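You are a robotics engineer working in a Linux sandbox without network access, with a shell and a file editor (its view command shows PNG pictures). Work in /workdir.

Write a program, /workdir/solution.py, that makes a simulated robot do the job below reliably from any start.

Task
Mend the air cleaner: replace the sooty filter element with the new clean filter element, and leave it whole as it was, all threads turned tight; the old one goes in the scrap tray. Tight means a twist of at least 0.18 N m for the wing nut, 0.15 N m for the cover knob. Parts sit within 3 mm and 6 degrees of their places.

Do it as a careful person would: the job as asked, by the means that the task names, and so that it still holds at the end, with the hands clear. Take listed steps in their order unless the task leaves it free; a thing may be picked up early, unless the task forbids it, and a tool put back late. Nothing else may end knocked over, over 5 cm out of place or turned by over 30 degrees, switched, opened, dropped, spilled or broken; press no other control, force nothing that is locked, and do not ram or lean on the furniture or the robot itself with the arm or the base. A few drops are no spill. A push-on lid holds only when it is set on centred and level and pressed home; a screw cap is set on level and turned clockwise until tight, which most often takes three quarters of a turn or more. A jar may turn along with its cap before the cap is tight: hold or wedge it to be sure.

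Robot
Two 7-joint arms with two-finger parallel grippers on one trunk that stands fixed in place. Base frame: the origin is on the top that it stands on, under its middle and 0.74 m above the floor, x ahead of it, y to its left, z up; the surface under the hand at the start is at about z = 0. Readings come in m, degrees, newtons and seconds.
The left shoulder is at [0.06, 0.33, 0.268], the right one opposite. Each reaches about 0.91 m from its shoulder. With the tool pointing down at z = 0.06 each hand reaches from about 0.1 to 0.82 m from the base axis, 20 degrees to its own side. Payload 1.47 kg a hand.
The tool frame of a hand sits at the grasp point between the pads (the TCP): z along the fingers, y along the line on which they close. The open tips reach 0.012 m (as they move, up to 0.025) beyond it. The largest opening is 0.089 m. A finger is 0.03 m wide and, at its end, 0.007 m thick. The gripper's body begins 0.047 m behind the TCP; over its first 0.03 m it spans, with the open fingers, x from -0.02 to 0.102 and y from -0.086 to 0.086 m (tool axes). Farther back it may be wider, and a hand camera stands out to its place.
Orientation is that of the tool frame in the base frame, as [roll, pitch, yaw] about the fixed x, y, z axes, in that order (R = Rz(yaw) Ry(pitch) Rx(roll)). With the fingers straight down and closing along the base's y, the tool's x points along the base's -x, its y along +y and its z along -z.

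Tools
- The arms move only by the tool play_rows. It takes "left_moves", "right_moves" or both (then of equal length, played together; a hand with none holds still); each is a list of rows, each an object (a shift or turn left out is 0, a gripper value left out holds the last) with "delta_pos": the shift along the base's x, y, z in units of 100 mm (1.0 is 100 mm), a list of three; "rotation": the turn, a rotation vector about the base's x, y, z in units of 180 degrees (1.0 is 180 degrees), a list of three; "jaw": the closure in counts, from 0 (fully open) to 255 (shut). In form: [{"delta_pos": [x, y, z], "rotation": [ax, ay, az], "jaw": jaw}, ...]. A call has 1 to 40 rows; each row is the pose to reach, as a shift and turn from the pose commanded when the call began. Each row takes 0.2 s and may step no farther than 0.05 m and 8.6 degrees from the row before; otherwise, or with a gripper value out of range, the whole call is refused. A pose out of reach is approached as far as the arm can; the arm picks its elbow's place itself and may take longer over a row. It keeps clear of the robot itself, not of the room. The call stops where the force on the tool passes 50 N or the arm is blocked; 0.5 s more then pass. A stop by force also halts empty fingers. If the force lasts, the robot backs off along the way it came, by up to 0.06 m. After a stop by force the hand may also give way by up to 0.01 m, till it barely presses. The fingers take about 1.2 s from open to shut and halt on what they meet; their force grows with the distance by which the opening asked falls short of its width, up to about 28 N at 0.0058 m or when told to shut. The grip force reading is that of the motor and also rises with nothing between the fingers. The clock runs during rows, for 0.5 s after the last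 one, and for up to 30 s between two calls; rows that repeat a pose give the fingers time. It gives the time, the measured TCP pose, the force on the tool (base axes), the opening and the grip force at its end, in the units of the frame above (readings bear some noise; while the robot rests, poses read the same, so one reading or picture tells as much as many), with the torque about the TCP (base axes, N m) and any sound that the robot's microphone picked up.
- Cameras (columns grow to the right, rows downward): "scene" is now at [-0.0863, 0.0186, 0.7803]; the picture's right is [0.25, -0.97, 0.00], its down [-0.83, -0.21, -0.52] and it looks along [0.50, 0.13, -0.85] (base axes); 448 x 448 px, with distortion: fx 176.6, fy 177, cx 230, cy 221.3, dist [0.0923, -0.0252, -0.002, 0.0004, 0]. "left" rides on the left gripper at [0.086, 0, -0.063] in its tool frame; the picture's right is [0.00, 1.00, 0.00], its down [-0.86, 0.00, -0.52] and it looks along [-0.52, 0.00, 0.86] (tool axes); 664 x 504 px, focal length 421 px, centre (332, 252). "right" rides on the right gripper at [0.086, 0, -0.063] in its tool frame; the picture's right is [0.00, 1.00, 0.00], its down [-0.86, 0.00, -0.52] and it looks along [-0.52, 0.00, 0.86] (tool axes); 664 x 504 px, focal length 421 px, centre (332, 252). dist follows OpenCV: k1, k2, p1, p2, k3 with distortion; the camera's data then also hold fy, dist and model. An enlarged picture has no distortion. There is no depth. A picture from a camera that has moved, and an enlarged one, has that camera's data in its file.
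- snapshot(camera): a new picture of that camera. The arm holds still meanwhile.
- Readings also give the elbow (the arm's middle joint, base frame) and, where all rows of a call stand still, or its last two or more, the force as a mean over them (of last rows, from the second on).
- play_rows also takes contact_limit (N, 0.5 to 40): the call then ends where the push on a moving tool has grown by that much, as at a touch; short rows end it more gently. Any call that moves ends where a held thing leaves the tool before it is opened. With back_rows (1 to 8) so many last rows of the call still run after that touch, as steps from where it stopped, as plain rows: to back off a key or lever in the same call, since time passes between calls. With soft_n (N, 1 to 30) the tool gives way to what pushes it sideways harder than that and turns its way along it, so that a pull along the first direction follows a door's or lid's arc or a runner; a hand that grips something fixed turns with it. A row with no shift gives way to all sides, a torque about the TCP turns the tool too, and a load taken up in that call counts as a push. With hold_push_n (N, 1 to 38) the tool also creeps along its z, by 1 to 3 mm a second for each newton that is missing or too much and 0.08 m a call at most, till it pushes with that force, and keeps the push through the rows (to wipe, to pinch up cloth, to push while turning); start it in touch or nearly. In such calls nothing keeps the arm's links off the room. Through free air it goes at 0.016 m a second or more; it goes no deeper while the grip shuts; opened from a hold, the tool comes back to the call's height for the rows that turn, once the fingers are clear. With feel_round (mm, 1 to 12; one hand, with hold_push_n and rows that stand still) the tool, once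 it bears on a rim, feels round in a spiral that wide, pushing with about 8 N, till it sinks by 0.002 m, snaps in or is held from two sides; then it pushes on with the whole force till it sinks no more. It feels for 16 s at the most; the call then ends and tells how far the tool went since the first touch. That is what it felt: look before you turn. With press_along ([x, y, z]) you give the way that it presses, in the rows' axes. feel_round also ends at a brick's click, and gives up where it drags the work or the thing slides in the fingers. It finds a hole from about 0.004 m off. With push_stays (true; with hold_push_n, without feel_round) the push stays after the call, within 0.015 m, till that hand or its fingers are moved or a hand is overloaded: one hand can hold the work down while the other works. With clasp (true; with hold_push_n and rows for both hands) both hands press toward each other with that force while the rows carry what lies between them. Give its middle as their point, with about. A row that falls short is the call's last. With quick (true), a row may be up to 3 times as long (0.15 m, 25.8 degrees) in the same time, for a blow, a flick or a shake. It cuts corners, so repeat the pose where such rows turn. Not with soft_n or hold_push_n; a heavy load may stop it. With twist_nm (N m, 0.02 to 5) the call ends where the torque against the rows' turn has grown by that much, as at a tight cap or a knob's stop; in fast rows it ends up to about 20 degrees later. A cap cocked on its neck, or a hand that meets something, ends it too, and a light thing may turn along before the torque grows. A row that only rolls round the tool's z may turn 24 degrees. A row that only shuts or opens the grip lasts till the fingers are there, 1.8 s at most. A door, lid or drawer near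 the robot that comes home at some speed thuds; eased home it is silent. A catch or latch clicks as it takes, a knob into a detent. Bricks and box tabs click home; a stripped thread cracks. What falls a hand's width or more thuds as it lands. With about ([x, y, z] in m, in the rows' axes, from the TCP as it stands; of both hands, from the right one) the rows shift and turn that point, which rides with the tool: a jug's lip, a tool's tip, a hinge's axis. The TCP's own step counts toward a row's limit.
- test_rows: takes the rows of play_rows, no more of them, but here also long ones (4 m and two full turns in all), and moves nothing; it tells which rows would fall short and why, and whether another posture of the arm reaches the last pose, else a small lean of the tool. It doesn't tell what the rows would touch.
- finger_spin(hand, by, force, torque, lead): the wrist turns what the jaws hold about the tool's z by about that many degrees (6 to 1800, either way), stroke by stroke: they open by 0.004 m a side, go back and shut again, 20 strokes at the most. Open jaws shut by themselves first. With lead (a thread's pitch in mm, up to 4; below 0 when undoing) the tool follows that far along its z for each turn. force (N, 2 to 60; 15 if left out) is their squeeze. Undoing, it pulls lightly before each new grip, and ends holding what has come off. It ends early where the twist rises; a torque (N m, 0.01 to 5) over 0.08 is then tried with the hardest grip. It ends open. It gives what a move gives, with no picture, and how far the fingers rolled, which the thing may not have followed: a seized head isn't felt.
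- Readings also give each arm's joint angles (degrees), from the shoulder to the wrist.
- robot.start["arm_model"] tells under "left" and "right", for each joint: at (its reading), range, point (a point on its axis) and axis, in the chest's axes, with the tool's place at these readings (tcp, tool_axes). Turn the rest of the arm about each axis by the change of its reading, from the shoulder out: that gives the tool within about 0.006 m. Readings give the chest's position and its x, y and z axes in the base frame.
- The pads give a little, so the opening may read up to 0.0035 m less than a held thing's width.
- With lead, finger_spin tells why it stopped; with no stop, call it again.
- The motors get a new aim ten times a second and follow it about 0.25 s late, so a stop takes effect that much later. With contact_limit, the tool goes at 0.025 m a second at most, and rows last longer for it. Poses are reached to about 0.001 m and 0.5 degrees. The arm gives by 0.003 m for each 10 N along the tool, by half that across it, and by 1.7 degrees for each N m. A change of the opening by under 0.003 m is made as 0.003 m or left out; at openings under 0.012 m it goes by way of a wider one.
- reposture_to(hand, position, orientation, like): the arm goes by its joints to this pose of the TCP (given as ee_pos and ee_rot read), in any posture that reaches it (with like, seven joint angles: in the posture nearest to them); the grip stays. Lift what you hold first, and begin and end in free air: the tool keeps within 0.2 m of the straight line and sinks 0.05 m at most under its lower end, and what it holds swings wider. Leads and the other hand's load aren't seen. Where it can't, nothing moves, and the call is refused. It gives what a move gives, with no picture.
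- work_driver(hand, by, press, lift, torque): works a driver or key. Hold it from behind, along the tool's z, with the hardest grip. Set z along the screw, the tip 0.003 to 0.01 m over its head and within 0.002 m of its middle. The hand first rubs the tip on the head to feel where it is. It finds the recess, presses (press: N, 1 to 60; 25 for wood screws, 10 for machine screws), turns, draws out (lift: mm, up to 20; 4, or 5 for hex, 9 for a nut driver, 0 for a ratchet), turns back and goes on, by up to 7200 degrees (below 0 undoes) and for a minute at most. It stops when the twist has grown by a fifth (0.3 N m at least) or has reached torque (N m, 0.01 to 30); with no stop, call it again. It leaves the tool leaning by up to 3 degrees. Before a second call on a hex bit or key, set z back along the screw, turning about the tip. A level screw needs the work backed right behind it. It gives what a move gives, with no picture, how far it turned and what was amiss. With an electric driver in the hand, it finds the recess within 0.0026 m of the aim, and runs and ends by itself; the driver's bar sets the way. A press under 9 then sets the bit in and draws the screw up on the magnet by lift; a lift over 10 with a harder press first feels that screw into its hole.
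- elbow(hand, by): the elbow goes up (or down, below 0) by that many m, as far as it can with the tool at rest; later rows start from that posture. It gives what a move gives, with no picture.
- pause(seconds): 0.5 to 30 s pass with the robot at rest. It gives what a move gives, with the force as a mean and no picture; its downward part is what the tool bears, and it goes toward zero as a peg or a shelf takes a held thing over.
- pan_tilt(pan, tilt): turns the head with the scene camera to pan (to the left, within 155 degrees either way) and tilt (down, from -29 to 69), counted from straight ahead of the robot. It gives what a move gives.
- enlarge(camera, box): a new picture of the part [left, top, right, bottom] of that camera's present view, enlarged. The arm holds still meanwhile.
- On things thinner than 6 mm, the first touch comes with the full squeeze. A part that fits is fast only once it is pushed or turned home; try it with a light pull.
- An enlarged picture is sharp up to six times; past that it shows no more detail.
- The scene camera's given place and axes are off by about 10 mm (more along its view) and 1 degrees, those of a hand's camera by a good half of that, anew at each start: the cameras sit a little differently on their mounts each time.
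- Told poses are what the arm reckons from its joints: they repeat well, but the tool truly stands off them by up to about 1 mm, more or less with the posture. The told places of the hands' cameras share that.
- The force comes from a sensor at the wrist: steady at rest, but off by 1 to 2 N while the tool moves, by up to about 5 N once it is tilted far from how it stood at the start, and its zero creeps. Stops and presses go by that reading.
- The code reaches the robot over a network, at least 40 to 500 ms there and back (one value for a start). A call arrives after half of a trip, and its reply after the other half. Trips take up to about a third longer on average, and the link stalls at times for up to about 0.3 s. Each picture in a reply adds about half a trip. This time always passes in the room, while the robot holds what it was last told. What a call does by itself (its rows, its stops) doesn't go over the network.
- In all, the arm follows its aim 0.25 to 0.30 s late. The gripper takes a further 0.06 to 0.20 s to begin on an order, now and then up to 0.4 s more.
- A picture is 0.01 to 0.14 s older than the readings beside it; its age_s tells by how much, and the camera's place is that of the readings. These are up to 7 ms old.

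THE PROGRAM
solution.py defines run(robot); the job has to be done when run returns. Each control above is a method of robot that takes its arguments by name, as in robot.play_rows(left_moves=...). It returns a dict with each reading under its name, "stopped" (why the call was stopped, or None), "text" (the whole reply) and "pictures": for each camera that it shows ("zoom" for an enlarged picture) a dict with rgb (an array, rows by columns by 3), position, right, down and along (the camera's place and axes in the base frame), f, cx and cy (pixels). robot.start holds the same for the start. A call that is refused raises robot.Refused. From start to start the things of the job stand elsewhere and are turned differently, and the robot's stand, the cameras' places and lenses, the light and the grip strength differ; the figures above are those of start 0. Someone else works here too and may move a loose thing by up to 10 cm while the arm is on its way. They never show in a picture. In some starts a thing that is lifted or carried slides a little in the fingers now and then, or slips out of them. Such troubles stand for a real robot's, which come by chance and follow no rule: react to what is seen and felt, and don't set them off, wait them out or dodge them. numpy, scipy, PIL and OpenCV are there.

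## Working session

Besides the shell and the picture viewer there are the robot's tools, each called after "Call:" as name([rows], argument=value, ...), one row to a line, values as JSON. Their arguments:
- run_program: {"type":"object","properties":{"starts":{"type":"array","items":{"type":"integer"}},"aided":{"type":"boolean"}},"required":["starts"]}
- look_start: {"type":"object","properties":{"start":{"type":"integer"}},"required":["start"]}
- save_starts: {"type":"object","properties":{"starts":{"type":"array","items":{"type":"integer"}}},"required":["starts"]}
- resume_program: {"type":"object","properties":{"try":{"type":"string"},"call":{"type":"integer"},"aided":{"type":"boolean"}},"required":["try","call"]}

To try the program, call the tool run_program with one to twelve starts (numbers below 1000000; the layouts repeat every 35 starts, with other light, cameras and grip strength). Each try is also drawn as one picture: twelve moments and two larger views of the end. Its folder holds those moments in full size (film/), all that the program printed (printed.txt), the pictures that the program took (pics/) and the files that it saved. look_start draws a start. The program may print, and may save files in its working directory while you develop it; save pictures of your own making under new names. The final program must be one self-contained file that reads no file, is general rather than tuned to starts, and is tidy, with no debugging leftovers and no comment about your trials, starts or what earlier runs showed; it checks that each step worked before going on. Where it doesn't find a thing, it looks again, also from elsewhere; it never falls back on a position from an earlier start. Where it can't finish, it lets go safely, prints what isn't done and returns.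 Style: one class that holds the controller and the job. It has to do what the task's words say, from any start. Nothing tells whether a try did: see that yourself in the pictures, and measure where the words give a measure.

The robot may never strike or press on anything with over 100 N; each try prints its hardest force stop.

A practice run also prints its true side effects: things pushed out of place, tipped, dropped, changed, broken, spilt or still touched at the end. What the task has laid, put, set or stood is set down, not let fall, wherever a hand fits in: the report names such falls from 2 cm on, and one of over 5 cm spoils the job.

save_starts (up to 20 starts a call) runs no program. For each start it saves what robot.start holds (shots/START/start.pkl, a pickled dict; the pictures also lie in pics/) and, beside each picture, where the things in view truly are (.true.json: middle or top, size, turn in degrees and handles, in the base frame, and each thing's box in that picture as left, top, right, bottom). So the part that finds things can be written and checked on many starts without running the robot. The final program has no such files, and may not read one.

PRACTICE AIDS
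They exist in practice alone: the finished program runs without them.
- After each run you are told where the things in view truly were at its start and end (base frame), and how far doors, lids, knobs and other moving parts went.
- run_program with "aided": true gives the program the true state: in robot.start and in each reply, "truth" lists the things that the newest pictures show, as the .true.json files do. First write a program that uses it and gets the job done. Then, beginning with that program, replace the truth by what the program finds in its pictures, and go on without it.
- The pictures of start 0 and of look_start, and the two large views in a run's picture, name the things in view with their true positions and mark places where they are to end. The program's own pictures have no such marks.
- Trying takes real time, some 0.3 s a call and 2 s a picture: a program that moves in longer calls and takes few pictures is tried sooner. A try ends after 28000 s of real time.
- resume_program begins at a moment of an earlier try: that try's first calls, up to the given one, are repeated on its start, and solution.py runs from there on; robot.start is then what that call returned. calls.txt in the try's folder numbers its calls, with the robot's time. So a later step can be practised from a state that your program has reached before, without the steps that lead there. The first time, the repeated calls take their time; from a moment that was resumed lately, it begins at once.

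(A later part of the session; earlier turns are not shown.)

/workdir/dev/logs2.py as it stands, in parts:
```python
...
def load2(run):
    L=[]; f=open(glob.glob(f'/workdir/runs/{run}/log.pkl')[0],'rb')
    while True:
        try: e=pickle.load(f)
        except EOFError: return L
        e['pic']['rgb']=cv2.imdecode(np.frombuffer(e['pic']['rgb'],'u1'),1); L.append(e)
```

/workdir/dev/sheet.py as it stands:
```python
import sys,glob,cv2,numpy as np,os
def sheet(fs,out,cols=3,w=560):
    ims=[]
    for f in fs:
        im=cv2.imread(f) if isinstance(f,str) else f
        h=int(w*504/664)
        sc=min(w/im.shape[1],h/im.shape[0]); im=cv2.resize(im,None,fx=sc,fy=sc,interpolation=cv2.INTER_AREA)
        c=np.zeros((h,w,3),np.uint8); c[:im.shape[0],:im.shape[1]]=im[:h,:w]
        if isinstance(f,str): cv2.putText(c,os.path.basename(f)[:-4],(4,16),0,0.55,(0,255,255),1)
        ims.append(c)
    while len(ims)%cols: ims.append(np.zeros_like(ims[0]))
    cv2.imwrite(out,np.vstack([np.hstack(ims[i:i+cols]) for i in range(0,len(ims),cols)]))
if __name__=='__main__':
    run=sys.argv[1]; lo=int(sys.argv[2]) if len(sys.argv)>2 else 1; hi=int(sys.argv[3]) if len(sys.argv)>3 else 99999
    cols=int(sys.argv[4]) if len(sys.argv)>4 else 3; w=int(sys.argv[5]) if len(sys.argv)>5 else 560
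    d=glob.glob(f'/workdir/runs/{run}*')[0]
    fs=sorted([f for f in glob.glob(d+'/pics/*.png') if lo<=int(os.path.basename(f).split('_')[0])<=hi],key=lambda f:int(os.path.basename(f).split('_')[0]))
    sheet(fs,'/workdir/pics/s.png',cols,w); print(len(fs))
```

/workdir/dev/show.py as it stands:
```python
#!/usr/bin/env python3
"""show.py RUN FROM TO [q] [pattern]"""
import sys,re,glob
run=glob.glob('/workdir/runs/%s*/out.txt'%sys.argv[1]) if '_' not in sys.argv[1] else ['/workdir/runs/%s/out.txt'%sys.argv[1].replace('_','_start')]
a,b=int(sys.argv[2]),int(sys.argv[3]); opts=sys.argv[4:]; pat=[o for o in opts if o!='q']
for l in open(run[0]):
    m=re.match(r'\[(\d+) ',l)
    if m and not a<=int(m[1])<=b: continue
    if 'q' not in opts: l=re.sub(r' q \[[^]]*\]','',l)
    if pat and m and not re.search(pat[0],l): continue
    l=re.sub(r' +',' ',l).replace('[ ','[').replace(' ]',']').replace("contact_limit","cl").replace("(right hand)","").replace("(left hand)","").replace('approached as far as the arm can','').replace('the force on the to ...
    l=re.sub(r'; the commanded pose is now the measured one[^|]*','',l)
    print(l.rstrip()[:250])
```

```bash
cd /workdir; sed -n '/^\[415/,$p' runs/033_start15/out.txt | cut -c1-300; cat dev/mkres.py dev/logs2.py
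```

```text
[415 848 1155]    look 42 right [ 0.0513 -0.1752  0.232  92.1     0.      0.    ]
[415 848 1156] measure cleaner shift [ 0.4 -0.1 -0.7 -0.1  0.   0. ] merit 0.85 err [-120.3 -179.9   -0.    44.8]  0.3s
[415 848 1156] measure sleeve shift [ 0.1  0.1  0.  -0.2  0.3 -0.1] merit 0.93 err [ 1.1  0.3  0.  -0.7]  0.6s
[415 848 1156] FIT sleeve True
[416 848 1163]    test every row is in reach
[417 852 1163]    play r 2  [ 0.0755 -0.162   0.3053 77.    ] w 0.0753 0.1 F [-0.2 -0.1 -0.5] Tz 0.0 q [-53  71 161 148 -18 102  39] 
[418 855 1166]    play r 14  [   0.0326    0.1085    0.2553 -176.6   ] w 0.0753 0.0 F [-0.9 -0.5  0.2] Tz 0.0 q [  6  44 108 116 -41  82 -57] 
[419 857 1167]    play r 4  [  -0.001     0.1498    0.111  -178.3   ] w 0.0753 0.1 F [-0.3 -0.7  0.1] Tz 0.0 q [ 27  45  80 119 -52  64 -49] 
[419 857 1167] approach right 8 -> 7 10.6s
[420 858 1168]    play r 1  [  -0.0006    0.15      0.1105 -178.3   ] w 0.0405 0.0 F [-0.4 -0.6 -0.1] Tz 0.0 q [ 27  45  80 120 -52  63 -49] 
[422 860 1170]    look 43 right [  -0.0006    0.15      0.1105 -178.3       0.1      -0.    ]
[422 860 1171] measure plate shift [ 0.2 -0.8 -0.2 -0.1  0.   0. ] merit 0.93 err [ 0.1  0.3 -0.2 -0.3]  0.5s
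[422 860 1171] LINE UP right plate (array([  -0.002,    0.15 ,    0.03 , -178.343,    0.   ,    0.   ]), 'span 0.0240 price 4.0 after 0')
[423 861 1172]    play r 1  [  -0.0035    0.1505    0.1106 -178.3   ] w 0.0405 0.1 F [-0.8 -0.3  0.1] Tz -0.01 q [ 27  45  80 119 -52  63 -49] 
[424 862 1173]    play r 1  [  -0.003     0.1505    0.0761 -178.3   ] w 0.0405 0.1 F [-0.4 -0.5 -0.1] Tz 0.0 q [ 30  48  76 120 -56  61 -46] 
[425 865 1174]    play r 9 {'contact_limit': 6} [  -0.0027    0.1501    0.0305 -178.3   ] w 0.0405 0.1 F [-0.3 -0.4 -0.2] Tz -0.01 q [ 34  51  69 120 -61  56 -44] 
[426 866 1176]    play r 1  [  -0.0025    0.15      0.0305 -178.3   ] w 0.024 27.4 F [-0.3 -0.7 -0.2] Tz -0.01 q [ 34  51  69 121 -61  56 -44] 
[427 869 1178]    play r 8  [  -0.0022    0.1502    0.1115 -178.4   ] w 0.024 27.5 F [-0.3 -0.5 -0.8] Tz -0.01 q [ 27  46  81 119 -52  64 -48] 
[427 869 1178] TAKE right plate True
[428 874 1187]    play r 7  [  -0.0024    0.1502    0.375  -178.4   ] w 0.024 28.1 F [-0.2 -0.7 -0.3] Tz -0.02 q [ 25  34 100  88 -33  97 -59] 
[428 874 1188]    REFUSED reposture_to it found no way there; nothing moved
[428 874 1189]    REFUSED reposture_to it found no way there; nothing moved
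[428 874 1190]    REFUSED reposture_to it found no way there; nothing moved
[428 874 1191]    REFUSED reposture_to it found no way there; nothing moved
[428 874 1192]    REFUSED reposture_to it found no way there; nothing moved
[429 878 1195]    repo r 0  [ 0.4503 -0.25    0.4606 10.2   ] w 0.024 27.9 F [-0.4 -0.4 -0.6] Tz -0.02 q [ 10 -10   1  89   0 101   1] 
[430 878 1200]    test every row is in reach
[431 883 1202]    play r 5  [  0.4872  -0.0912   0.4562 -21.8   ] w 0.024 27.8 F [-0.2 -0.7 -0.6] Tz 0.0 q [ 19   9  13  67  -2 104  52] 
[432 886 1205]    play r 13  [ 0.1182 -0.0141  0.4706 19.1   ] w 0.024 28.0 F [-0.3 -0.6 -0.5] Tz -0.01 q [ 29 -30  31  98  16 107  42] 
[433 888 1208]    play r 8  [ 0.0508 -0.1693  0.2425 44.5   ] w 0.0235 28.1 F [-0.2 -0.4 -0.2] Tz -0.01 q [ 53 -78  22 160  22  97  16] 
[433 888 1208] approach right 2 -> 0 29.8s
[435 890 1210]    look 44 right [ 0.0508 -0.1696  0.2424 44.5    -0.1     0.1   ]
[435 890 1213] measure plate shift [ 1.2 -0.8  1.8  5.1 -2.   0. ] merit 0.59 err [ 2.8  1.4  1.7 -4.4]  3.2s
[435 890 1213] measure cleaner shift [-0.5  0.2 -0.2  0.   0.   0. ] merit 0.92 err [-120.5 -180.4   -0.    44.8]  0.1s
[436 893 1216]    play r 1  [ 0.0488 -0.1703  0.2435 39.9   ] w 0.0235 28.1 F [-0.3 -0.5 -0.6] Tz -0.01 q [ 51 -76  23 158  23  98  20] 
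[437 894 1217]    play r 1  [ 0.0491 -0.1706  0.2121 39.9   ] w 0.0235 28.2 F [-0.4 -0.4 -0.7] Tz 0.0 q [ 53 -78  26 164  25  95  20] 
[438 896 1219]    play r 13 {'contact_limit': 4} [ 0.0493 -0.1704  0.2005 39.9   ] w 0.0235 27.7 F [0.1 0.  0. ] Tz -0.01 q [ 54 -79  27 166  26  94  20] stopped in row 5 (right hand): the force on the tool changed by as much as was asked; the commanded pose now lies on the row's line, as far along 
[439 898 1221]    play r 5  [ 0.0493 -0.1706  0.2427 39.9   ] w 0.0235 27.5 F [-0.3 -0.4 -0.7] Tz -0.01 q [ 51 -76  23 159  23  98  20] 
[439 898 1221] FIT plate False
[440 902 1229]    play r 4  [ 0.0373 -0.0975  0.362  50.2   ] w 0.0235 27.9 F [-0.2 -0.4 -0.6] Tz -0.02 q [ 48 -53  24 130  20 102  16] 
[441 904 1231]    play r 6  [ 0.1676 -0.1667  0.3197 58.    ] w 0.0235 27.5 F [-0.2  0.1 -0.8] Tz -0.01 q [ 48 -58   4 144   4  93  -7] 
[444 910 1236]    play r 1  [ 0.1382 -0.1706  0.3742 40.    ] w 0.04 0.0 F [-0.2 -0.4 -0.3] Tz -0.01 q [ 42 -58   9 134   8 103   9] 
[445 911 1238]    play r 3  [ 0.1386 -0.1708  0.4096 40.    ] w 0.04 0.1 F [-0.4 -0.4  0.1] Tz -0.02 q [ 42 -55   8 127   8 108   9] 
[446 912 1238]    play r 1  [ 0.1381 -0.1707  0.4139 40.    ] w 0.04 0.1 F [-0.1 -0.4 -0.3] Tz -0.01 q [ 42 -55   9 126   7 108   9] 
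[446 912 1238] FIND plate
[447 914 1240]    play r 2  [ 0.1665 -0.1546  0.4143 30.1   ] w 0.04 0.1 F [-0.3 -0.3 -0.3] Tz -0.01 q [ 37 -50  10 124   8 105  15] 
[448 915 1242]    play r 4  [ 0.1662 -0.1555  0.259  30.2   ] w 0.04 0.0 F [-0.4 -0.2 -0.2] Tz -0.02 q [ 38 -60  14 154  12  85  14] 
[448 915 1242] approach right 48 -> 4 3.2s
[450 916 1243]    look 45 right [ 0.1664 -0.1551  0.2598 30.2    -0.1    -0.1   ]
[450 916 1244] search plate 1 [  0.1177  -0.1649   0.     102.    ] 0.19 err [ 1.7 -7.9  9.  -8. ] tilt 163 0.1s
[451 919 1245]    play r 4  [ 0.0765 -0.1551  0.2593 29.6   ] w 0.04 0.1 F [-0.3 -0.6 -0.1] Tz -0.01 q [ 46 -72  22 156  21  95  26] 
[452 920 1246]    play r 1  [ 0.0768 -0.155   0.2498 29.7   ] w 0.04 0.0 F [ 0.  -0.6  0. ] Tz -0.02 q [ 47 -72  22 157  21  94  25] 
[452 920 1246] approach right 48 -> 4 2.5s
[454 921 1248]    look 46 right [ 0.0768 -0.155   0.2499 29.6     0.3    -0.1   ]
[455 925 1251]    play r 16  [  0.0234  -0.1555   0.2502 150.1   ] w 0.04 0.2 F [-0.1 -0.2 -0.2] Tz -0.01 q [ 90 -66   7 158   7  88 -57] 
[455 925 1251] approach right 48 -> 20 3.3s
[457 927 1254]    look 47 right [  0.0235  -0.1553   0.2504 150.      -0.1      0.2   ]
[457 927 1257] measure plate shift [-5.2 -2.4 -7.5 -2.8  0.   0. ] merit 0.41 err [-63.1 -18.5 127.5 -23.1] tilt 163 0.9s
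[457 927 1259] measure plate shift [ 1.5  0.7  2.7 -7.9 -6.9 -2. ] merit 0.12 err [-115.4  -44.9  175.8   74.2] tilt 163 1.3s
[457 927 1260] measure plate shift [-0.  0. -0. -0.  0. -0.] merit 0.00 err [-79.8 -82.5 180.   56.3] tilt 163 0.7s
[457 927 1260] measure plate shift [-0.2 -0.8 -0.6  7.2 -0.8  2.3] merit 0.03 err [-79.6 -85.3 147.7 -66.4] tilt 163 0.6s
[457 927 1261] measure plate shift [-0.6  0.6  0.4 -0.7  1.1 -1.2] merit 0.04 err [-13.6  24.6  42.4  36.4] tilt 163 0.5s
[457 927 1261] measure plate shift [-0.2 -0.1  0.  -0.2  1.1  0.4] merit 0.12 err [-56.9 -90.1 106.2 -14.8] tilt 163 0.5s
[457 927 1262] MADE OUT plate [ 0.0591 -0.2471  0.0935] yaw -85 tilt 125 merit 0.12 TRUE [0.116, -0.157, 0.01] yaw 110.0 tilt 163
[458 935 1266]    play r 4  [  0.0239  -0.1553   0.3798 149.9   ] w 0.04 0.0 F [ 0.1 -0.6 -0.2] Tz -0.02 q [ 89 -57   5 133   5 103 -57] 
[459 937 1267]    play r 4  [  0.1151  -0.1552   0.38   150.    ] w 0.04 0.1 F [-0.3 -0.5 -0.1] Tz -0.01 q [ 88 -56  -7 133  -6 103 -67] 
[459 937 1267] approach right 48 -> 20 5.8s
[461 938 1269]    look 48 right [  0.1147  -0.1553   0.3801 150.      -0.1      0.2   ]
[461 938 1270] search plate 2 [  0.1177  -0.1513   0.     108.    ] 0.19 err [ 1.7  5.7  9.  -2. ] tilt 163 0.3s
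[461 938 1270] search plate 2 [  0.1177  -0.1513   0.     108.    ] 0.19 err [ 1.7  5.7  9.  -2. ] tilt 163 0.6s
[462 942 1274]    play r 12  [ 0.1331 -0.1246  0.3797 60.2   ] w 0.04 0.0 F [-0.1 -0.5 -0.2] Tz -0.01 q [ 55 -50   8 130   6  99   1] 
[463 944 1275]    play r 6  [ 0.1332 -0.1251  0.1596 60.4   ] w 0.04 0.0 F [-0.3 -0.7 -0.4] Tz -0.01 q [ 58 -53  13 168  11  65   0] 
[463 944 1275] approach right 48 -> 8 4.8s
[465 945 1277]    look 49 right [ 0.1333 -0.1249  0.1601 60.4     0.     -0.2   ]
[466 947 1279]    play r 2  [ 0.1326 -0.1244  0.2398 60.4   ] w 0.04 0.0 F [-0.1 -0.5  0.1] Tz -0.01 q [ 57 -56  10 156   8  79   1] 
[467 951 1281]    play r 16  [  0.0877  -0.1506   0.2392 179.7   ] w 0.04 0.1 F [ 0.  -0.7 -0.2] Tz -0.01 q [ 96 -66 -10 160  -9  86 -87] 
[467 951 1281] approach right 48 -> 25 4.2s
[469 952 1283]    look 50 right [  0.0877  -0.1506   0.2392 179.5     -0.1     -0.2   ]
[469 952 1285] measure plate shift [-7.3  3.5  7.3 -2.1  0.   0. ] merit 0.34 err [ 0.6 -2.3 16.3 -4.1] tilt 163 0.6s
[469 952 1286] measure plate shift [-1.5  0.7  1.5  7.4  1.   1.2] merit 0.23 err [ 3.   7.3 42.6  0.9] tilt 163 0.5s
[469 952 1286] measure plate shift [-0.1  0.9  0.9 -0.5  1.5 -3.7] merit 0.42 err [ 7.2  3.1 28.4  2.2] tilt 163 0.5s
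[469 952 1287] measure plate shift [-1.4 -0.3 -1.4  0.7 -6.9 -4.1] merit 0.25 err [ 0.5 20.6 35.9 -1.3] tilt 163 0.5s
[469 952 1287] measure plate shift [-1.9  0.7  0.7 -2.7  2.9 -0.3] merit 0.79 err [ 0.1 -0.  25.2 -0.9] tilt 163 0.4s
[469 952 1288] measure plate shift [ 0.6  1.3 -1.4 -7.7 -4.6  3.6] merit 0.20 err [-4.5  3.5 36.8  4.4] tilt 163 0.4s
[469 952 1288] MADE OUT plate [ 0.1161 -0.157   0.01  ] yaw -71 tilt 161 merit 0.79 TRUE [0.116, -0.157, 0.01] yaw 110.0 tilt 163
[469 952 1288] FOUND plate  [  0.118  -0.157   0.016 -70.923   8.691 163.153]
[469 952 1295] approach right 13 -> None 4.9s
[469 952 1295] LINE UP right plate None
[469 952 1295] TAKE right plate False
[469 952 1299] approach right 13 -> None 2.5s
[469 952 1299] LINE UP right plate None
[469 952 1299] TAKE right plate False
[469 952 1303] approach right 13 -> None 2.1s
[469 952 1303] LINE UP right plate None
[469 952 1303] TAKE right plate False
[469 952 1308] approach right 13 -> None 2.6s
[469 952 1308] LINE UP right plate None
[469 952 1308] TAKE right plate False
[469 952 1312] approach right 13 -> None 2.0s
[469 952 1312] LINE UP right plate None
[469 952 1312] TAKE right plate False
[469 952 1316] approach right 13 -> None 2.5s
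[469 952 1316] LINE UP right plate None
[469 952 1316] TAKE right plate False
[469 952 1321] approach right 13 -> None 2.6s
[469 952 1321] LINE UP right plate None
[469 952 1321] TAKE right plate False
GAVE UP the plate could not be moved to its place
Not finished: the plate could not be moved to its place. Not put in place: plate, nut, cover, knob.
[470 984 1343]    play r 4  [  0.0868  -0.1512   0.371  179.5   ] w 0.04 0.0 F [-0.1 -0.5 -0.7] Tz -0.01 q [ 98 -58  -7 135  -6 102 -87] 
[471 985 1345]    play r 2  [  0.0869  -0.1512   0.3705 180.    ] w 0.04 0.0 F [-0.1 -0.6 -0.5] Tz -0.02 q [ 98 -57  -7 135  -6 102 -87] 
[472 991 1349]    repo r 0  [  0.3397  -0.6399   0.4605 -24.9   ] w 0.04 0.1 F [ 0.  -0.4 -0.8] Tz -0.01 q [-147   19  118   84  -17  104   -8] 
"""mkres.py RUN LOOK -> dev/d_mem.py, prints the call to resume from"""
import sys,pickle,base64,zlib,re,glob; sys.path[:0]=['/workdir','/workdir/dev']
from logs2 import load2
run,n=sys.argv[1],int(sys.argv[2]); L=load2(run); e=L[n]; s=int(run.split('start')[1])
try: base=pickle.load(open(f'/workdir/runs/{run}/base.pkl','rb'))
except FileNotFoundError:
    st=pickle.load(open(f'/workdir/shots/{s}/start.pkl','rb')); base={k:st[k] for k in('arm_model','chest axes','chest position')}
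blob=base64.b64encode(zlib.compress(pickle.dumps(dict(mem=e['mem'],base=base,n=e['n']-1)))).decode()
open('/workdir/dev/d_mem.py','w').write('''
import base64,zlib
RES=pickle.loads(zlib.decompress(base64.b64decode(%r)))
def resumed(robot):
    sys.stdout=open('out.txt','w',buffering=1)
    robot.start.update(RES['base']); j=Dev(robot); j.__dict__.update(RES['mem']); j.ncall=RES['n']; j.aim={h:j.tool(h) for h in SIDE}; return j
'''%blob)
print('resume',run,'at call',e['n']-1,'hand',e['hand'],'loads',{h:l and l[0] for h,l in e['mem']['loads'].items()},'stack',list(e['mem']['stack']),'things',list(e['mem']['things']))
import pickle,numpy as np,cv2,glob
def load2(run):
    L=[]; f=open(glob.glob(f'/workdir/runs/{run}/log.pkl')[0],'rb')
    while True:
        try: e=pickle.load(f)
        except EOFError: return L
        e['pic']['rgb']=cv2.imdecode(np.frombuffer(e['pic']['rgb'],'u1'),1); L.append(e)
```

```bash
cd /workdir; python3 dev/show.py 033_4 136 145 | cut -c1-330; echo ....; python3 dev/show.py 033_4 236 246 | cut -c1-330; echo ....;  python3 dev/show.py 033_4 563 586 | cut -c1-330
```

```text
[136 318 491] play r 1 [0.1002 -0.1198 0.3044 -179.6] w 0.0751 0.1 F [0.5 0. -0.6] Tz 0.01
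[137 320 493] play r 3 [0.1 -0.12 0.2149 -179.6] w 0.0751 0.0 F [0.3 0. -0.7] Tz 0.01
[138 323 495] play r 10 {'cl': 6} [0.1001 -0.1197 0.1693 -179.6] w 0.0751 0.1 F [0.4 0. -0.5] Tz 0.01
[139 325 499] play r 1 [0.1001 -0.1197 0.1697 -179.6] w 0.0536 27.3 F [0.3 0. -0.1] Tz 0.01
[142 332 506] play r 1 [0.1002 -0.12 0.2247 -179.6] w 0.0683 0.1 F [0.6 -0.1 -0.5] Tz 0.01
[143 334 507] play r 3 [0.1003 -0.1201 0.2607 -179.6] w 0.0683 0.2 F [0.4 -0.1 -0.4] Tz 0.0
[144 335 508] play r 1 [0.1002 -0.12 0.2651 -179.6] w 0.0683 0.0 F [0.4 0. -0.7] Tz 0.0
[144 335 508] FIND cover
[145 337 511] play r 2 [0.0704 -0.1197 0.2652 179.9] w 0.0683 0.1 F [0.5 0.1 -0.5] Tz 0.0
DONE
....
[236 549 768] play r 11 [0.0999 -0.1197 0.1719 74.9] w 0.0151 27.8 F [3.5 -1.1 -1.4] Tz 0.01
[237 552 772] play r 8 [0.0995 -0.1196 0.1723 -104.9] w 0.0148 28.0 F [0.9 -0.6 -1.3] Tz 0.0
[238 553 773] play r 1 [0.0994 -0.1197 0.1756 -105.2] w 0.0148 28.2 F [0.3 -0.2 -1.5] Tz -0.01
[239 554 775] play r 3 {'cl': 4} [0.0994 -0.12 0.1808 -105.2] w 0.0148 28.4 F [0.1 -0.2 -1.6] Tz -0.01
[240 556 777] play r 6 [0.099 -0.1196 0.2398 -105.2] w 0.0148 0.6 F [0.3 0. -1.4] Tz -0.01
[243 561 780] play r 1 [0.0991 -0.1196 0.2399 -105.2] w 0.032 0.0 F [0.2 0. -1.4] Tz 0.0
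[244 562 781] play r 3 [0.0985 -0.1195 0.2759 -105.2] w 0.032 0.0 F [-0.1 0. -1.3] Tz -0.01
[245 564 782] play r 1 [0.099 -0.12 0.2801 -105.2] w 0.032 0.0 F [0.2 -0.2 -1.4] Tz 0.0
[245 564 782] FIND nut
[246 566 785] play r 2 [0.0843 -0.1461 0.2798 -120.] w 0.032 0.1 F [0. 0. -1.4] Tz -0.01
DONE
....
[563 1267 1693] play r 9 {'cl': 6} [0.1306 0.1198 0.0926 -179.7] w 0.0748 0.0 F [0.8 -0.8 -1.7] Tz -0.02
[564 1270 1696] play r 1 [0.1307 0.12 0.0928 -179.8] w 0.0532 26.7 F [0.8 -0.4 -0.8] Tz -0.01
[565 1272 1699] play r 8 [0.1303 0.1197 0.172 -179.8] w 0.0532 27.0 F [1. -0.7 -2.3] Tz -0.03
[565 1272 1699] TAKE right cover True
[566 1274 1701] play r 4 [0.131 0.1202 0.3047 -179.8] w 0.0532 27.7 F [0.9 -0.9 -2.5] Tz -0.02
[567 1277 1705] play r 8 [0.0989 -0.1198 0.304 -179.7] w 0.0532 27.1 F [1.1 -0.9 -2.3] Tz -0.03
[567 1277 1705] approach right 2 -> 0 6.4s
[569 1278 1709] look 62 right [0.0991 -0.1194 0.3041 -179.7 -0.1 0.2]
[569 1278 1715] measure cover shift [0.5 0.4 -0.7 -0.2 0.1 -0.] merit 0.78 err [-0.4 0. 0.4 0.1] 6.3s
[569 1278 1715] measure cleaner shift [-0.1 -0.5 -0.3 0. 0. 0.] merit 0.91 err [1.2 0. -0. 0.2] 0.1s
[570 1286 1727] play r 1 [0.1012 -0.12 0.304 -179.8] w 0.0532 27.5 F [0.8 -0.9 -2.1] Tz -0.02
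[571 1288 1728] play r 1 [0.1014 -0.1198 0.2764 -179.8] w 0.0532 28.2 F [0.9 -1. -2.2] Tz -0.02
[572 1294 1738] play r 25 {'cl': 4} [0.1011 -0.1197 0.1803 -179.8] w 0.0532 27.3 F [1. -0.8 -2.4] Tz -0.03 stopped in row 25 : TOUCH; the commanded pose now lies on the row's line, as far along as the tool got
[573 1297 1744] play r 13 [0.1014 -0.1196 0.3036 -179.8] w 0.0532 27.0 F [0.8 -0.7 -2.5] Tz -0.03
[573 1297 1744] FIT cover False
[574 1298 1746] play r 2 [0.1011 -0.1198 0.3047 -179.3] w 0.0532 28.0 F [0.8 -0.7 -2.5] Tz -0.02
[574 1298 1746] approach right 2 -> 0 2.2s
[576 1300 1750] look 63 right [0.1011 -0.1198 0.3047 -179.3 0. 0.]
[576 1300 1754] measure cover shift [-0. -0. 0. -0. 0. 0.] merit 0.78 err [-0.2 -0.2 1. 0.5] 3.7s
[576 1300 1754] measure cleaner shift [0.1 0.1 0.1 -0. 0. 0.] merit 0.88 err [-0.9 0.2 -0. 0.2] 0.1s
[577 1306 1760] play r 1 [0.1002 -0.1196 0.3041 -179.8] w 0.0532 26.8 F [1. -0.7 -2.6] Tz -0.03
[578 1307 1761] play r 1 [0.1005 -0.1197 0.2754 -179.8] w 0.0532 27.5 F [0.9 -1. -2.4] Tz -0.03
[579 1313 1770] play r 25 {'cl': 4} [0.1 -0.1197 0.1761 -179.8] w 0.0532 27.3 F [0.8 -0.7 -2.4] Tz -0.03
[580 1315 1774] play r 6 {'cl': 3} [0.1003 -0.1193 0.1711 -179.8] w 0.0532 26.8 F [0.9 -0.8 -1.2] Tz -0.03 stopped in row 5 : TOUCH; the commanded pose now lies on the row's line, as far along as the tool got
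[581 1316 1776] play r 1 [0.1004 -0.1193 0.1711 -179.8] w 0.0751 0.0 F [1. -0.7 -1.6] Tz -0.03
[582 1318 1777] play r 3 [0.0996 -0.12 0.2065 -179.8] w 0.0751 0.0 F [0.9 -0.7 -1.8] Tz -0.03
[583 1319 1779] play r 1 [0.0999 -0.119 0.2325 -179.8] w 0.0757 0.0 F [0.7 -0.5 -1.1] Tz -0.03
[585 1320 1781] look 64 right [0.0999 -0.1191 0.2323 -179.8 0. 0.2]
[585 1320 1781] measure cleaner shift [0.3 0.2 -0.1 -0. 0. 0.] merit 0.91 err [-0.1 0.4 -0. 0.2] 0.1s
[585 1320 1782] measure cover shift [0.4 -0.3 0. -0.2 -0.1 0.] merit 0.87 err [0.3 0.8 0. -0.] 0.2s
[585 1320 1782] FIT cover True
[586 1324 1785] play r 6 [0.2203 0.0104 0.2318 -179.8] w 0.0751 0.0 F [0.7 -0.6 -1.7] Tz -0.03
DONE
```

```bash
cd /workdir; python3 dev/show.py 033_11 346 369 | cut -c1-300; echo ....; python3 dev/show.py 033_11 399 420 | cut -c1-300; echo ....;  python3 dev/show.py 033_6 378 392 | cut -c1-300; echo; python3 dev/show.py 033_15 394 415 | cut -c1-300
```

```text
[346 665 938] play l 9 {'cl': 6} [0.3805 0.4502 0.0492 -0.1] w 0.0752 0.2 F [0. 0.1 0.3] Tz 0.02
[347 667 940] play l 1 [0.3806 0.4503 0.0495 -0.1] w 0.0515 1.4 F [0.1 -0.1 0.5] Tz 0.02 stopped in row 1 : the held thing left the tool
[348 669 944] play l 8 [0.3803 0.4499 0.1297 -0.1] w 0.0515 1.2 F [-0.2 -0.3 0.3] Tz 0.01
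[348 669 944] TAKE left sleeve True
[349 671 946] play l 4 [0.3805 0.4495 0.2615 -0.2] w 0.0515 1.8 F [0.2 0.1 0.] Tz 0.02
[350 674 950] play l 12 [0.1498 0.0685 0.2606 90.3] w 0.0515 1.7 F [0.2 -0.2 0.4] Tz 0.01
[350 674 950] approach left 2 -> 0 6.9s
[352 675 954] look 36 left [0.1499 0.0685 0.2608 90.2 -0.1 0.2]
[352 675 959] measure sleeve shift [0.4 0.4 -1. -0.3 0.5 -0.] merit 0.90 err [-0.6 0.7 0.8 -0.1] 5.9s
[352 675 960] measure cleaner shift [-0.1 0.3 -0.4 -0. 0. 0.] merit 0.92 err [58.4 218.8 -0. -89.8] 0.3s
[353 680 965] play l 1 [0.1499 0.0684 0.2607 90.6] w 0.0515 1.1 F [0.1 -0.1 0.4] Tz 0.01
[354 681 966] play l 1 [0.1494 0.0679 0.2337 90.6] w 0.0515 1.8 F [-0.1 0.1 0.1] Tz 0.0
[355 687 973] play l 24 {'cl': 4} [0.1498 0.0681 0.1412 90.6] w 0.0554 11.9 F [-0.4 0.3 0.5] Tz -0.01 stopped in row 24 : TOUCH; the commanded pose now lies on the row's line, as far along as the tool got
[356 690 977] play l 12 [0.1498 0.0687 0.2611 90.7] w 0.0562 13.2 F [-0.1 -0.2 -0.4] Tz 0.01
[356 690 977] FIT sleeve False
[357 691 978] play l 2 [0.1499 0.0685 0.2626 90.7] w 0.0562 13.0 F [-0.2 -0.2 -0.3] Tz 0.0
[357 691 978] approach left 2 -> 0 1.5s
[359 692 981] look 37 left [0.1499 0.0685 0.2625 90.7 -0.5 -0.1]
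[359 692 986] measure sleeve shift [-2.4 -0.1 1.7 0.1 -6.5 0.] merit 0.88 err [-0.3 -0.1 6.6 0.5] tilt 7 5.3s
[359 692 986] measure cleaner shift [-0.2 -0.1 -0.2 0. 0. 0.] merit 0.88 err [58.5 218.7 -0. -89.8] 0.1s
[360 696 990] play l 1 [0.1496 0.07 0.262 90.1] w 0.0562 13.0 F [-0.3 -0.1 -0.1] Tz 0.01
[361 697 991] play l 1 [0.1499 0.0707 0.2316 90.1] w 0.0562 13.0 F [0.2 -0.1 0.1] Tz 0.01
[362 703 998] play l 24 {'cl': 4} [0.15 0.0707 0.1363 90.2] w 0.0562 12.8 F [-0.1 1. 0.4] Tz 0.01
[363 704 1000] play l 6 {'cl': 3} [0.1503 0.0704 0.1311 90.1] w 0.0562 13.0 F [0. 0. -0.3] Tz 0.01 stopped in row 5 : TOUCH; the commanded pose now lies on the row's line, as far along as the tool got
[364 706 1002] play l 1 [0.1503 0.0704 0.1311 90.2] w 0.0756 0.1 F [-0.1 -0.1 -0.1] Tz 0.01
[365 707 1003] play l 3 [0.1501 0.0707 0.1663 90.2] w 0.0756 0.1 F [0.2 0.3 0.3] Tz 0.01
[366 708 1004] play l 2 [0.1501 0.0707 0.232 90.1] w 0.0752 0.0 F [-0.1 -0.5 0.] Tz 0.01
[368 710 1006] look 38 left [0.1501 0.0704 0.2323 90.1 0.3 0.2]
[368 710 1006] measure cleaner shift [0.6 -0.3 -0.5 0. 0. 0.] merit 0.85 err [58.7 219.2 -0. -89.8] 0.2s
[368 710 1006] measure sleeve shift [-0. -0.1 0.7 -0.4 -0.1 -0.1] merit 0.92 err [0. 0.1 0.7 -0.1] 0.2s
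[368 710 1006] FIT sleeve True
[369 715 1010] play l 18 [0.4705 0.2812 0.2325 -44.8] w 0.0756 0.1 F [-0.6 -0.2 0.3] Tz 0.03
DONE
....
[399 760 1061] play l 9 {'cl': 6} [0.349 0.3304 0.0281 -45.3] w 0.05 0.1 F [0.2 -0.3 0.8] Tz 0.01
[400 762 1062] play l 1 [0.3492 0.3305 0.0281 -45.3] w 0.0158 28.1 F [0.2 -0.2 0.6] Tz 0.01
[401 764 1064] play l 8 [0.3484 0.3303 0.1085 -45.3] w 0.0158 27.6 F [0.3 -0.1 -0.4] Tz 0.0
[401 764 1064] TAKE left nut True
[402 766 1067] play l 4 [0.3489 0.3301 0.24 -45.3] w 0.0158 28.0 F [0. 0.2 0.] Tz 0.01
[403 769 1069] play l 10 [0.1492 0.0691 0.2399 15.4] w 0.0158 27.5 F [0.1 -0.2 0.2] Tz 0.01
[403 769 1069] approach left 24 -> 19 5.4s
[405 770 1072] look 43 left [0.1497 0.0693 0.24 15.3 0. -0.]
[405 770 1076] measure nut shift [0.6 0.2 0.7 0.1 0. 0.] merit 0.57 err [1.2 0.7 0.7 1.4] 3.8s
[405 770 1076] measure cleaner shift [0.1 -0. -0.1 -0. 0. 0.] merit 0.90 err [58.6 218.7 -0. -89.9] 0.1s
[406 775 1079] play l 1 [0.1497 0.0693 0.24 15.3] w 0.0158 28.0 F [0.2 0. -0.1] Tz 0.01
[407 776 1080] play l 1 [0.1489 0.0693 0.2147 15.3] w 0.0158 28.1 F [0.3 0.1 -0.2] Tz 0.01
[408 778 1083] play l 10 {'cl': 4} [0.1489 0.0695 0.1771 15.3] w 0.0158 27.5 F [0.2 0.1 -0.1] Tz 0.01
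[409 780 1084] play l 6 {'cl': 3} [0.1488 0.0696 0.1742 15.3] w 0.0158 27.9 F [0. 0.2 0.9] Tz -0.01 stopped in row 4 : TOUCH; the commanded pose now lies on the row's line, as far along as the tool got
[410 782 1087] play l 7 [0.1489 0.0695 0.2397 15.3] w 0.0158 27.6 F [0.1 0.2 0.1] Tz 0.01
[410 782 1087] FIT nut False
[411 783 1088] play l 2 [0.1489 0.0694 0.2395 14.8] w 0.0158 27.8 F [-0.1 -0.1 0.2] Tz 0.01
[411 783 1088] approach left 24 -> 19 1.6s
[413 784 1090] look 44 left [0.1489 0.0694 0.2395 14.8 0. 0.]
[413 784 1094] measure nut shift [0.1 -0. 0.1 -0.1 -0.1 0.] merit 0.59 err [1.6 0.8 1.3 0.9] 4.2s
[413 784 1095] measure cleaner shift [0.1 -0.1 -0.2 0. 0. 0.] merit 0.90 err [58.8 218.9 -0. -89.9] 0.1s
[414 789 1099] play l 1 [0.1502 0.0694 0.2396 14.8] w 0.0158 27.9 F [-0.1 -0.1 0.2] Tz 0.01
[415 790 1100] play l 1 [0.1496 0.0696 0.2145 14.7] w 0.0158 27.5 F [-0.3 0.1 -0.1] Tz 0.0
[416 793 1103] play l 10 {'cl': 4} [0.1497 0.0698 0.177 14.8] w 0.0158 28.0 F [0.2 -0.5 0.4] Tz 0.02
[417 794 1105] play l 6 {'cl': 3} [0.1498 0.0697 0.1723 14.8] w 0.0155 27.6 F [-0.7 -0.2 0.1] Tz 0.02 stopped in row 4 : TOUCH; the commanded pose now lies on the row's line, as far along as the tool got
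[418 800 1111] play l 25 [0.1505 0.07 0.1726 -164.7] w 0.0155 28.0 F [0.2 -0.4 -3.1] Tz -0.01
[419 801 1112] play l 1 [0.1505 0.0701 0.1726 -164.7] w 0.0155 28.1 F [0.8 -2.7 -7.2] Tz -0.03
[420 802 1113] play l 1 [0.1505 0.07 0.1726 -164.7] w 0.0155 27.9 F [0.1 -0.2 -2.6] Tz -0.03
DONE
....
[379 810 1172] look 40 left [0.249 0.5205 0.1104 -45.3 -0.1 -0.1]
[379 810 1173] measure plate shift [0.1 0.1 0.3 -0. 0. 0.] merit 0.93 err [-0.1 -0.2 0.3 -0.2] 1.1s
[379 810 1173] LINE UP left plate (array([0.249, 0.521, 0.03 , -45.235, 0. , -0.]), 'span 0.0240 price 0.0 after 0')
[380 813 1174] play l 1 [0.2489 0.5217 0.1103 -45.3] w 0.0403 0.2 F [-0.2 -0.2 0.3] Tz 0.01
[381 814 1175] play l 1 [0.2489 0.5217 0.0756 -45.3] w 0.0403 0.0 F [-0.3 0. 0.5] Tz 0.01
[382 816 1177] play l 9 {'cl': 6} [0.2488 0.5215 0.0304 -45.3] w 0.0403 0.0 F [-0.2 -0.1 0.4] Tz 0.01
[383 818 1179] play l 1 [0.2488 0.5212 0.0304 -45.3] w 0.0 20.7 F [-0.2 -0.2 0.3] Tz 0.01
[386 822 1182] play l 1 [0.2487 0.5211 0.0304 -45.3] w 0.0399 0.1 F [-0.2 -0.1 0.4] Tz 0.01
[387 823 1184] play l 3 [0.2491 0.5209 0.0657 -45.3] w 0.0399 0.0 F [-0.1 -0.1 0.1] Tz -0.01
[388 824 1185] play l 2 [0.2485 0.5211 0.1104 -45.3] w 0.0399 0.1 F [-0.2 -0.1 0.] Tz 0.01
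[388 824 1185] TAKE left plate False
[388 824 1185] approach left 8 -> 4 0.1s
[389 826 1186] play l 1 [0.2486 0.5212 0.1101 -45.3] w 0.0399 0.1 F [-0.2 -0.2 0.1] Tz 0.01
[391 827 1188] look 41 left [0.2486 0.5212 0.1101 -45.3 0.3 0.3]
[391 827 1189] measure plate shift [2.9 4.3 -0. -1.7 0. 0.] merit 0.11 err [35.7 36.8 -0. -1.] 0.9s
[391 827 1189] FIND plate
[392 830 1192] play l 4 [0.2487 0.5209 0.2602 -45.4] w 0.0399 0.1 F [0.1 -0.2 -0.1] Tz 0.01
DONE

[394 805 1090] play r 1 [-0.1303 0.2096 0.0487 44.9] w 0.0513 1.8 F [0.1 -0.3 1.3] Tz 0.0
[395 806 1091] play r 8 [-0.1312 0.2092 0.0556 45.] w 0.0513 1.7 F [-0.4 -1. -0.4] Tz -0.02 stopped in row 1 : the held thing left the tool
[395 806 1091] TAKE right sleeve True
[396 811 1101] play r 9 [-0.1311 0.2095 0.3934 44.9] w 0.0513 1.5 F [0.1 -0.6 -0.4] Tz -0.01
[397 812 1103] play r 2 [-0.1311 0.2095 0.3937 44.9] w 0.0513 2.2 F [-0.6 -0.9 -0.6] Tz -0.01
[398 816 1109] repo r 0 [0.0507 -0.1709 0.3945 89.5] w 0.0513 1.0 F [-0.6 -0.6 -0.4] Tz -0.01
[399 816 1114] test right hand would fall short: row 5 (row 5: the arm would meet the robot's body; short by 0.011 m and 0.0 degrees; another posture of the arm reaches the last pose)
[400 821 1119] repo r 0 [0.0507 -0.1709 0.3943 89.5] w 0.0513 0.9 F [-0.6 -0.6 -0.3] Tz -0.01
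[401 821 1124] test every row is in reach
[402 825 1126] play r 3 [-0.029 -0.1076 0.398 91.3] w 0.0513 1.2 F [-0.7 -0.8 -0.2] Tz -0.01
[403 827 1128] play r 7 [0.0273 -0.1222 0.4416 101.7] w 0.0513 1.8 F [-0.7 -0.5 0.1] Tz -0.02
[404 828 1131] play r 5 [0.0508 -0.1703 0.2607 89.8] w 0.0513 1.2 F [-0.6 -0.7 -0.1] Tz 0.0
[404 828 1131] approach right 2 -> 0 39.5s
[406 830 1133] look 41 right [0.0508 -0.1702 0.261 89.8 0.2 -0.]
[406 830 1137] measure sleeve shift [3.7 -0.4 1. -2.8 -5. 0.] merit 0.69 err [1.3 -0.2 5.1 -1.] tilt 6 3.1s
[406 830 1137] measure cleaner shift [-0.4 -0.1 -0.3 0. 0. 0.] merit 0.88 err [-120.4 -180.3 -0. 44.8] 0.1s
[407 834 1141] play r 1 [0.0512 -0.1757 0.2609 92.2] w 0.0513 1.2 F [-0.4 -0.6 -0.4] Tz 0.0
[408 835 1142] play r 1 [0.0511 -0.1754 0.2307 92.2] w 0.0513 1.1 F [-0.5 -0.7 -0.4] Tz 0.0
[409 840 1148] play r 24 {'cl': 4} [0.0508 -0.1754 0.1365 92.2] w 0.0559 13.6 F [-0.3 -0.5 0.1] Tz 0.0
[410 842 1151] play r 6 {'cl': 3} [0.051 -0.1747 0.1294 92.2] w 0.0559 13.7 F [-0.3 -0.6 -0.3] Tz 0.0 stopped in row 6 : TOUCH; the commanded pose now lies on the row's line, as far along as the tool got
[411 844 1152] play r 1 [0.0516 -0.1752 0.1294 92.2] w 0.0753 0.2 F [-0.4 -0.5 -0.2] Tz -0.01
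[412 845 1153] play r 3 [0.0511 -0.1754 0.1643 92.2] w 0.0753 0.0 F [-0.4 -0.6 -0.4] Tz -0.01
[413 846 1153] play r 2 [0.0513 -0.1751 0.2323 92.2] w 0.0753 0.1 F [-0.5 -0.5 -0.3] Tz 0.0
[415 848 1155] look 42 right [0.0513 -0.1752 0.232 92.1 0. 0.]
[415 848 1156] measure cleaner shift [0.4 -0.1 -0.7 -0.1 0. 0.] merit 0.85 err [-120.3 -179.9 -0. 44.8] 0.3s
[415 848 1156] measure sleeve shift [0.1 0.1 0. -0.2 0.3 -0.1] merit 0.93 err [1.1 0.3 0. -0.7] 0.6s
[415 848 1156] FIT sleeve True
GAVE UP the plate could not be moved to its place
Not finished: the plate could not be moved to its place. Not put in place: plate, nut, cover, knob.
```

```bash
cd /workdir; cat dev/views.py dev/t30.py; python3 dev/views.py 033_15 43 44 45 49; python3 - <<'E'
import sys; sys.path[:0]=['/workdir/dev']
from logs2 import load2
L=load2('033_start15')
for i in (43,44): print(i,[t for t in L[i]['truth'] if 'plate' in t['name']], L[i]['state']['right_ee_pos'],L[i]['state']['right_ee_rot'])
E
```

```text
"""views.py RUN look... : sheet of logged looks"""
import sys; sys.path.insert(0,'/workdir/dev')
from logs2 import load2
from sheet import sheet
import cv2
ims=[]; cache={}
for a in sys.argv[1:]:
    if '_' in a: L=cache.setdefault(a,load2(a.replace('_','_start'))); continue
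    e=L[int(a)]; im=e['pic']['rgb'][...,::-1].copy(); cv2.putText(im,'%s call %d'%(a,e['n']),(5,22),0,0.7,(0,255,255),2); ims.append(im)
sheet(ims,'/workdir/pics/s.png',min(3,len(ims)),600)
"""t30.py RUN name looks... : pose search on logged views"""
import sys,pickle,time; sys.path[:0]=['/workdir','/workdir/dev']
import solution as S,numpy as np,cv2
from logs2 import load2
from sheet import sheet
np.set_printoptions(precision=4,suppress=True,linewidth=200)
TRUE={'cleaner':'filter cover','leaflet':'air cleaner leaflet','tray':'scrap tray','new element':'clean filter element','old element':'sooty filter element','sleeve':'foam sleeve','plate':'filter plate','nut':'wing nut','cover':'filter cover','knob':'cover knob'}
class R: pass
def job(run,L,n):
    s=int(run.split('start')[1]); r=R()
    import glob,os
    f=f'/workdir/shots/{s}/start.pkl'
    r.start=pickle.load(open(f,'rb'))
    j=S.AirCleanerJob(r); j.__dict__.update(L[n]['mem']); j.things=dict(j.things); j.stack=dict(j.stack); return j
def views(j,L,ns):
    V=[]
    for n in ns:
        e=L[n]; j.state.update(e['state']); j.loads=dict(e['mem']['loads']); V.append(j.view_of(e['hand'],e['pic']))
    return V
def draw(j,v,name,pose,zoom=True):
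    im=np.ascontiguousarray(np.clip(v['rgb'],0,255).astype('u1')[...,::-1])
    pts,_=j.shown_edges(v,np.full(v['rays'].shape[:2],9.),[(name,np.eye(4))],pose,[])
    px=j.project(v,j.apply(pose,pts)); c=j.project(v,j.apply(pose,j.shape(name)[2])); m=c.mean(0); h=max(np.ptp(c,axis=0).max()*0.75,40); k=250/h
    A=np.array([[k,0,250-k*m[0]],[0,k,250-k*m[1]]]); im=cv2.warpAffine(im,A,(500,500),flags=cv2.INTER_CUBIC)
    for p in px: cv2.circle(im,tuple(np.round(k*(p-m)+250).astype(int).tolist()),1,(255,0,255),-1)
    return im
if __name__=='__main__':
    run=sys.argv[1].replace('_','_start'); name=sys.argv[2]; ns=list(map(int,sys.argv[3:])); L=load2(run); j=job(run,L,ns[-1])
    j.things.pop(name,None); j.stack.pop(name,None); V=views(j,L,ns)
    t=[t for n in ns for t in (L[n]['truth'] or []) if t['name']==TRUE[name]]; print(t[-1:] )
    x,y=t[-1]['centre'][:2]
    place,sc=j.search(name,V,(x-.2,y-.2,x+.2,y+.2)); print('search',j.numbers_of(place),sc)
    m=j.measure
    def ml(*a):
        t=time.time(); p,q=m(*a); print('  ',j.numbers_of(a[2]).round(3),'tilt %.0f'%j.tilt_of(a[2]),'->',j.apply(p,(0,0,S.PARTS[name]['size'][2]/2)),'tilt %.0f low %.4f merit %.2f %.1fs'%(j.tilt_of(p),j.lowest(name,p),q,time.time()-t)); return p,q
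    j.measure=ml
    t=time.time(); pose,merit=j.make_out(name,V,place); print(j.numbers_of(pose),merit,time.time()-t)
    t=time.time(); G=j.pinches(name,pose) if j.fallen(pose) else []; print(len(G),'%.1fs'%(time.time()-t))
    for g in G[:24:3]: print(j.station_at(pose@g.pose).round(3),'span %.4f price %.1f after %.0f'%(g.span,g.price,j.tilt_of(j.rightest(name,g.pose,g.span))))
    sheet([draw(j,v,name,pose) for v in V],'/workdir/pics/s.png',len(V),500)
43 [{'name': 'filter plate', 'centre': [-0.002, 0.15, 0.007], 'size': [0.1, 0.052, 0.013], 'yaw': -133.0, 'tilt': 0, 'foot_top_z': [0.0, 0.013]}] [-0.0006, 0.15, 0.1105] [180.0, 0.1, -178.3]
44 [{'name': 'filter plate', 'centre': [0.05, -0.17, 0.219], 'size': [0.1, 0.052, 0.013], 'yaw': 99.0, 'tilt': 0, 'foot_top_z': [0.212, 0.225]}] [0.0508, -0.1696, 0.2424] [-179.9, -0.1, 44.5]
```

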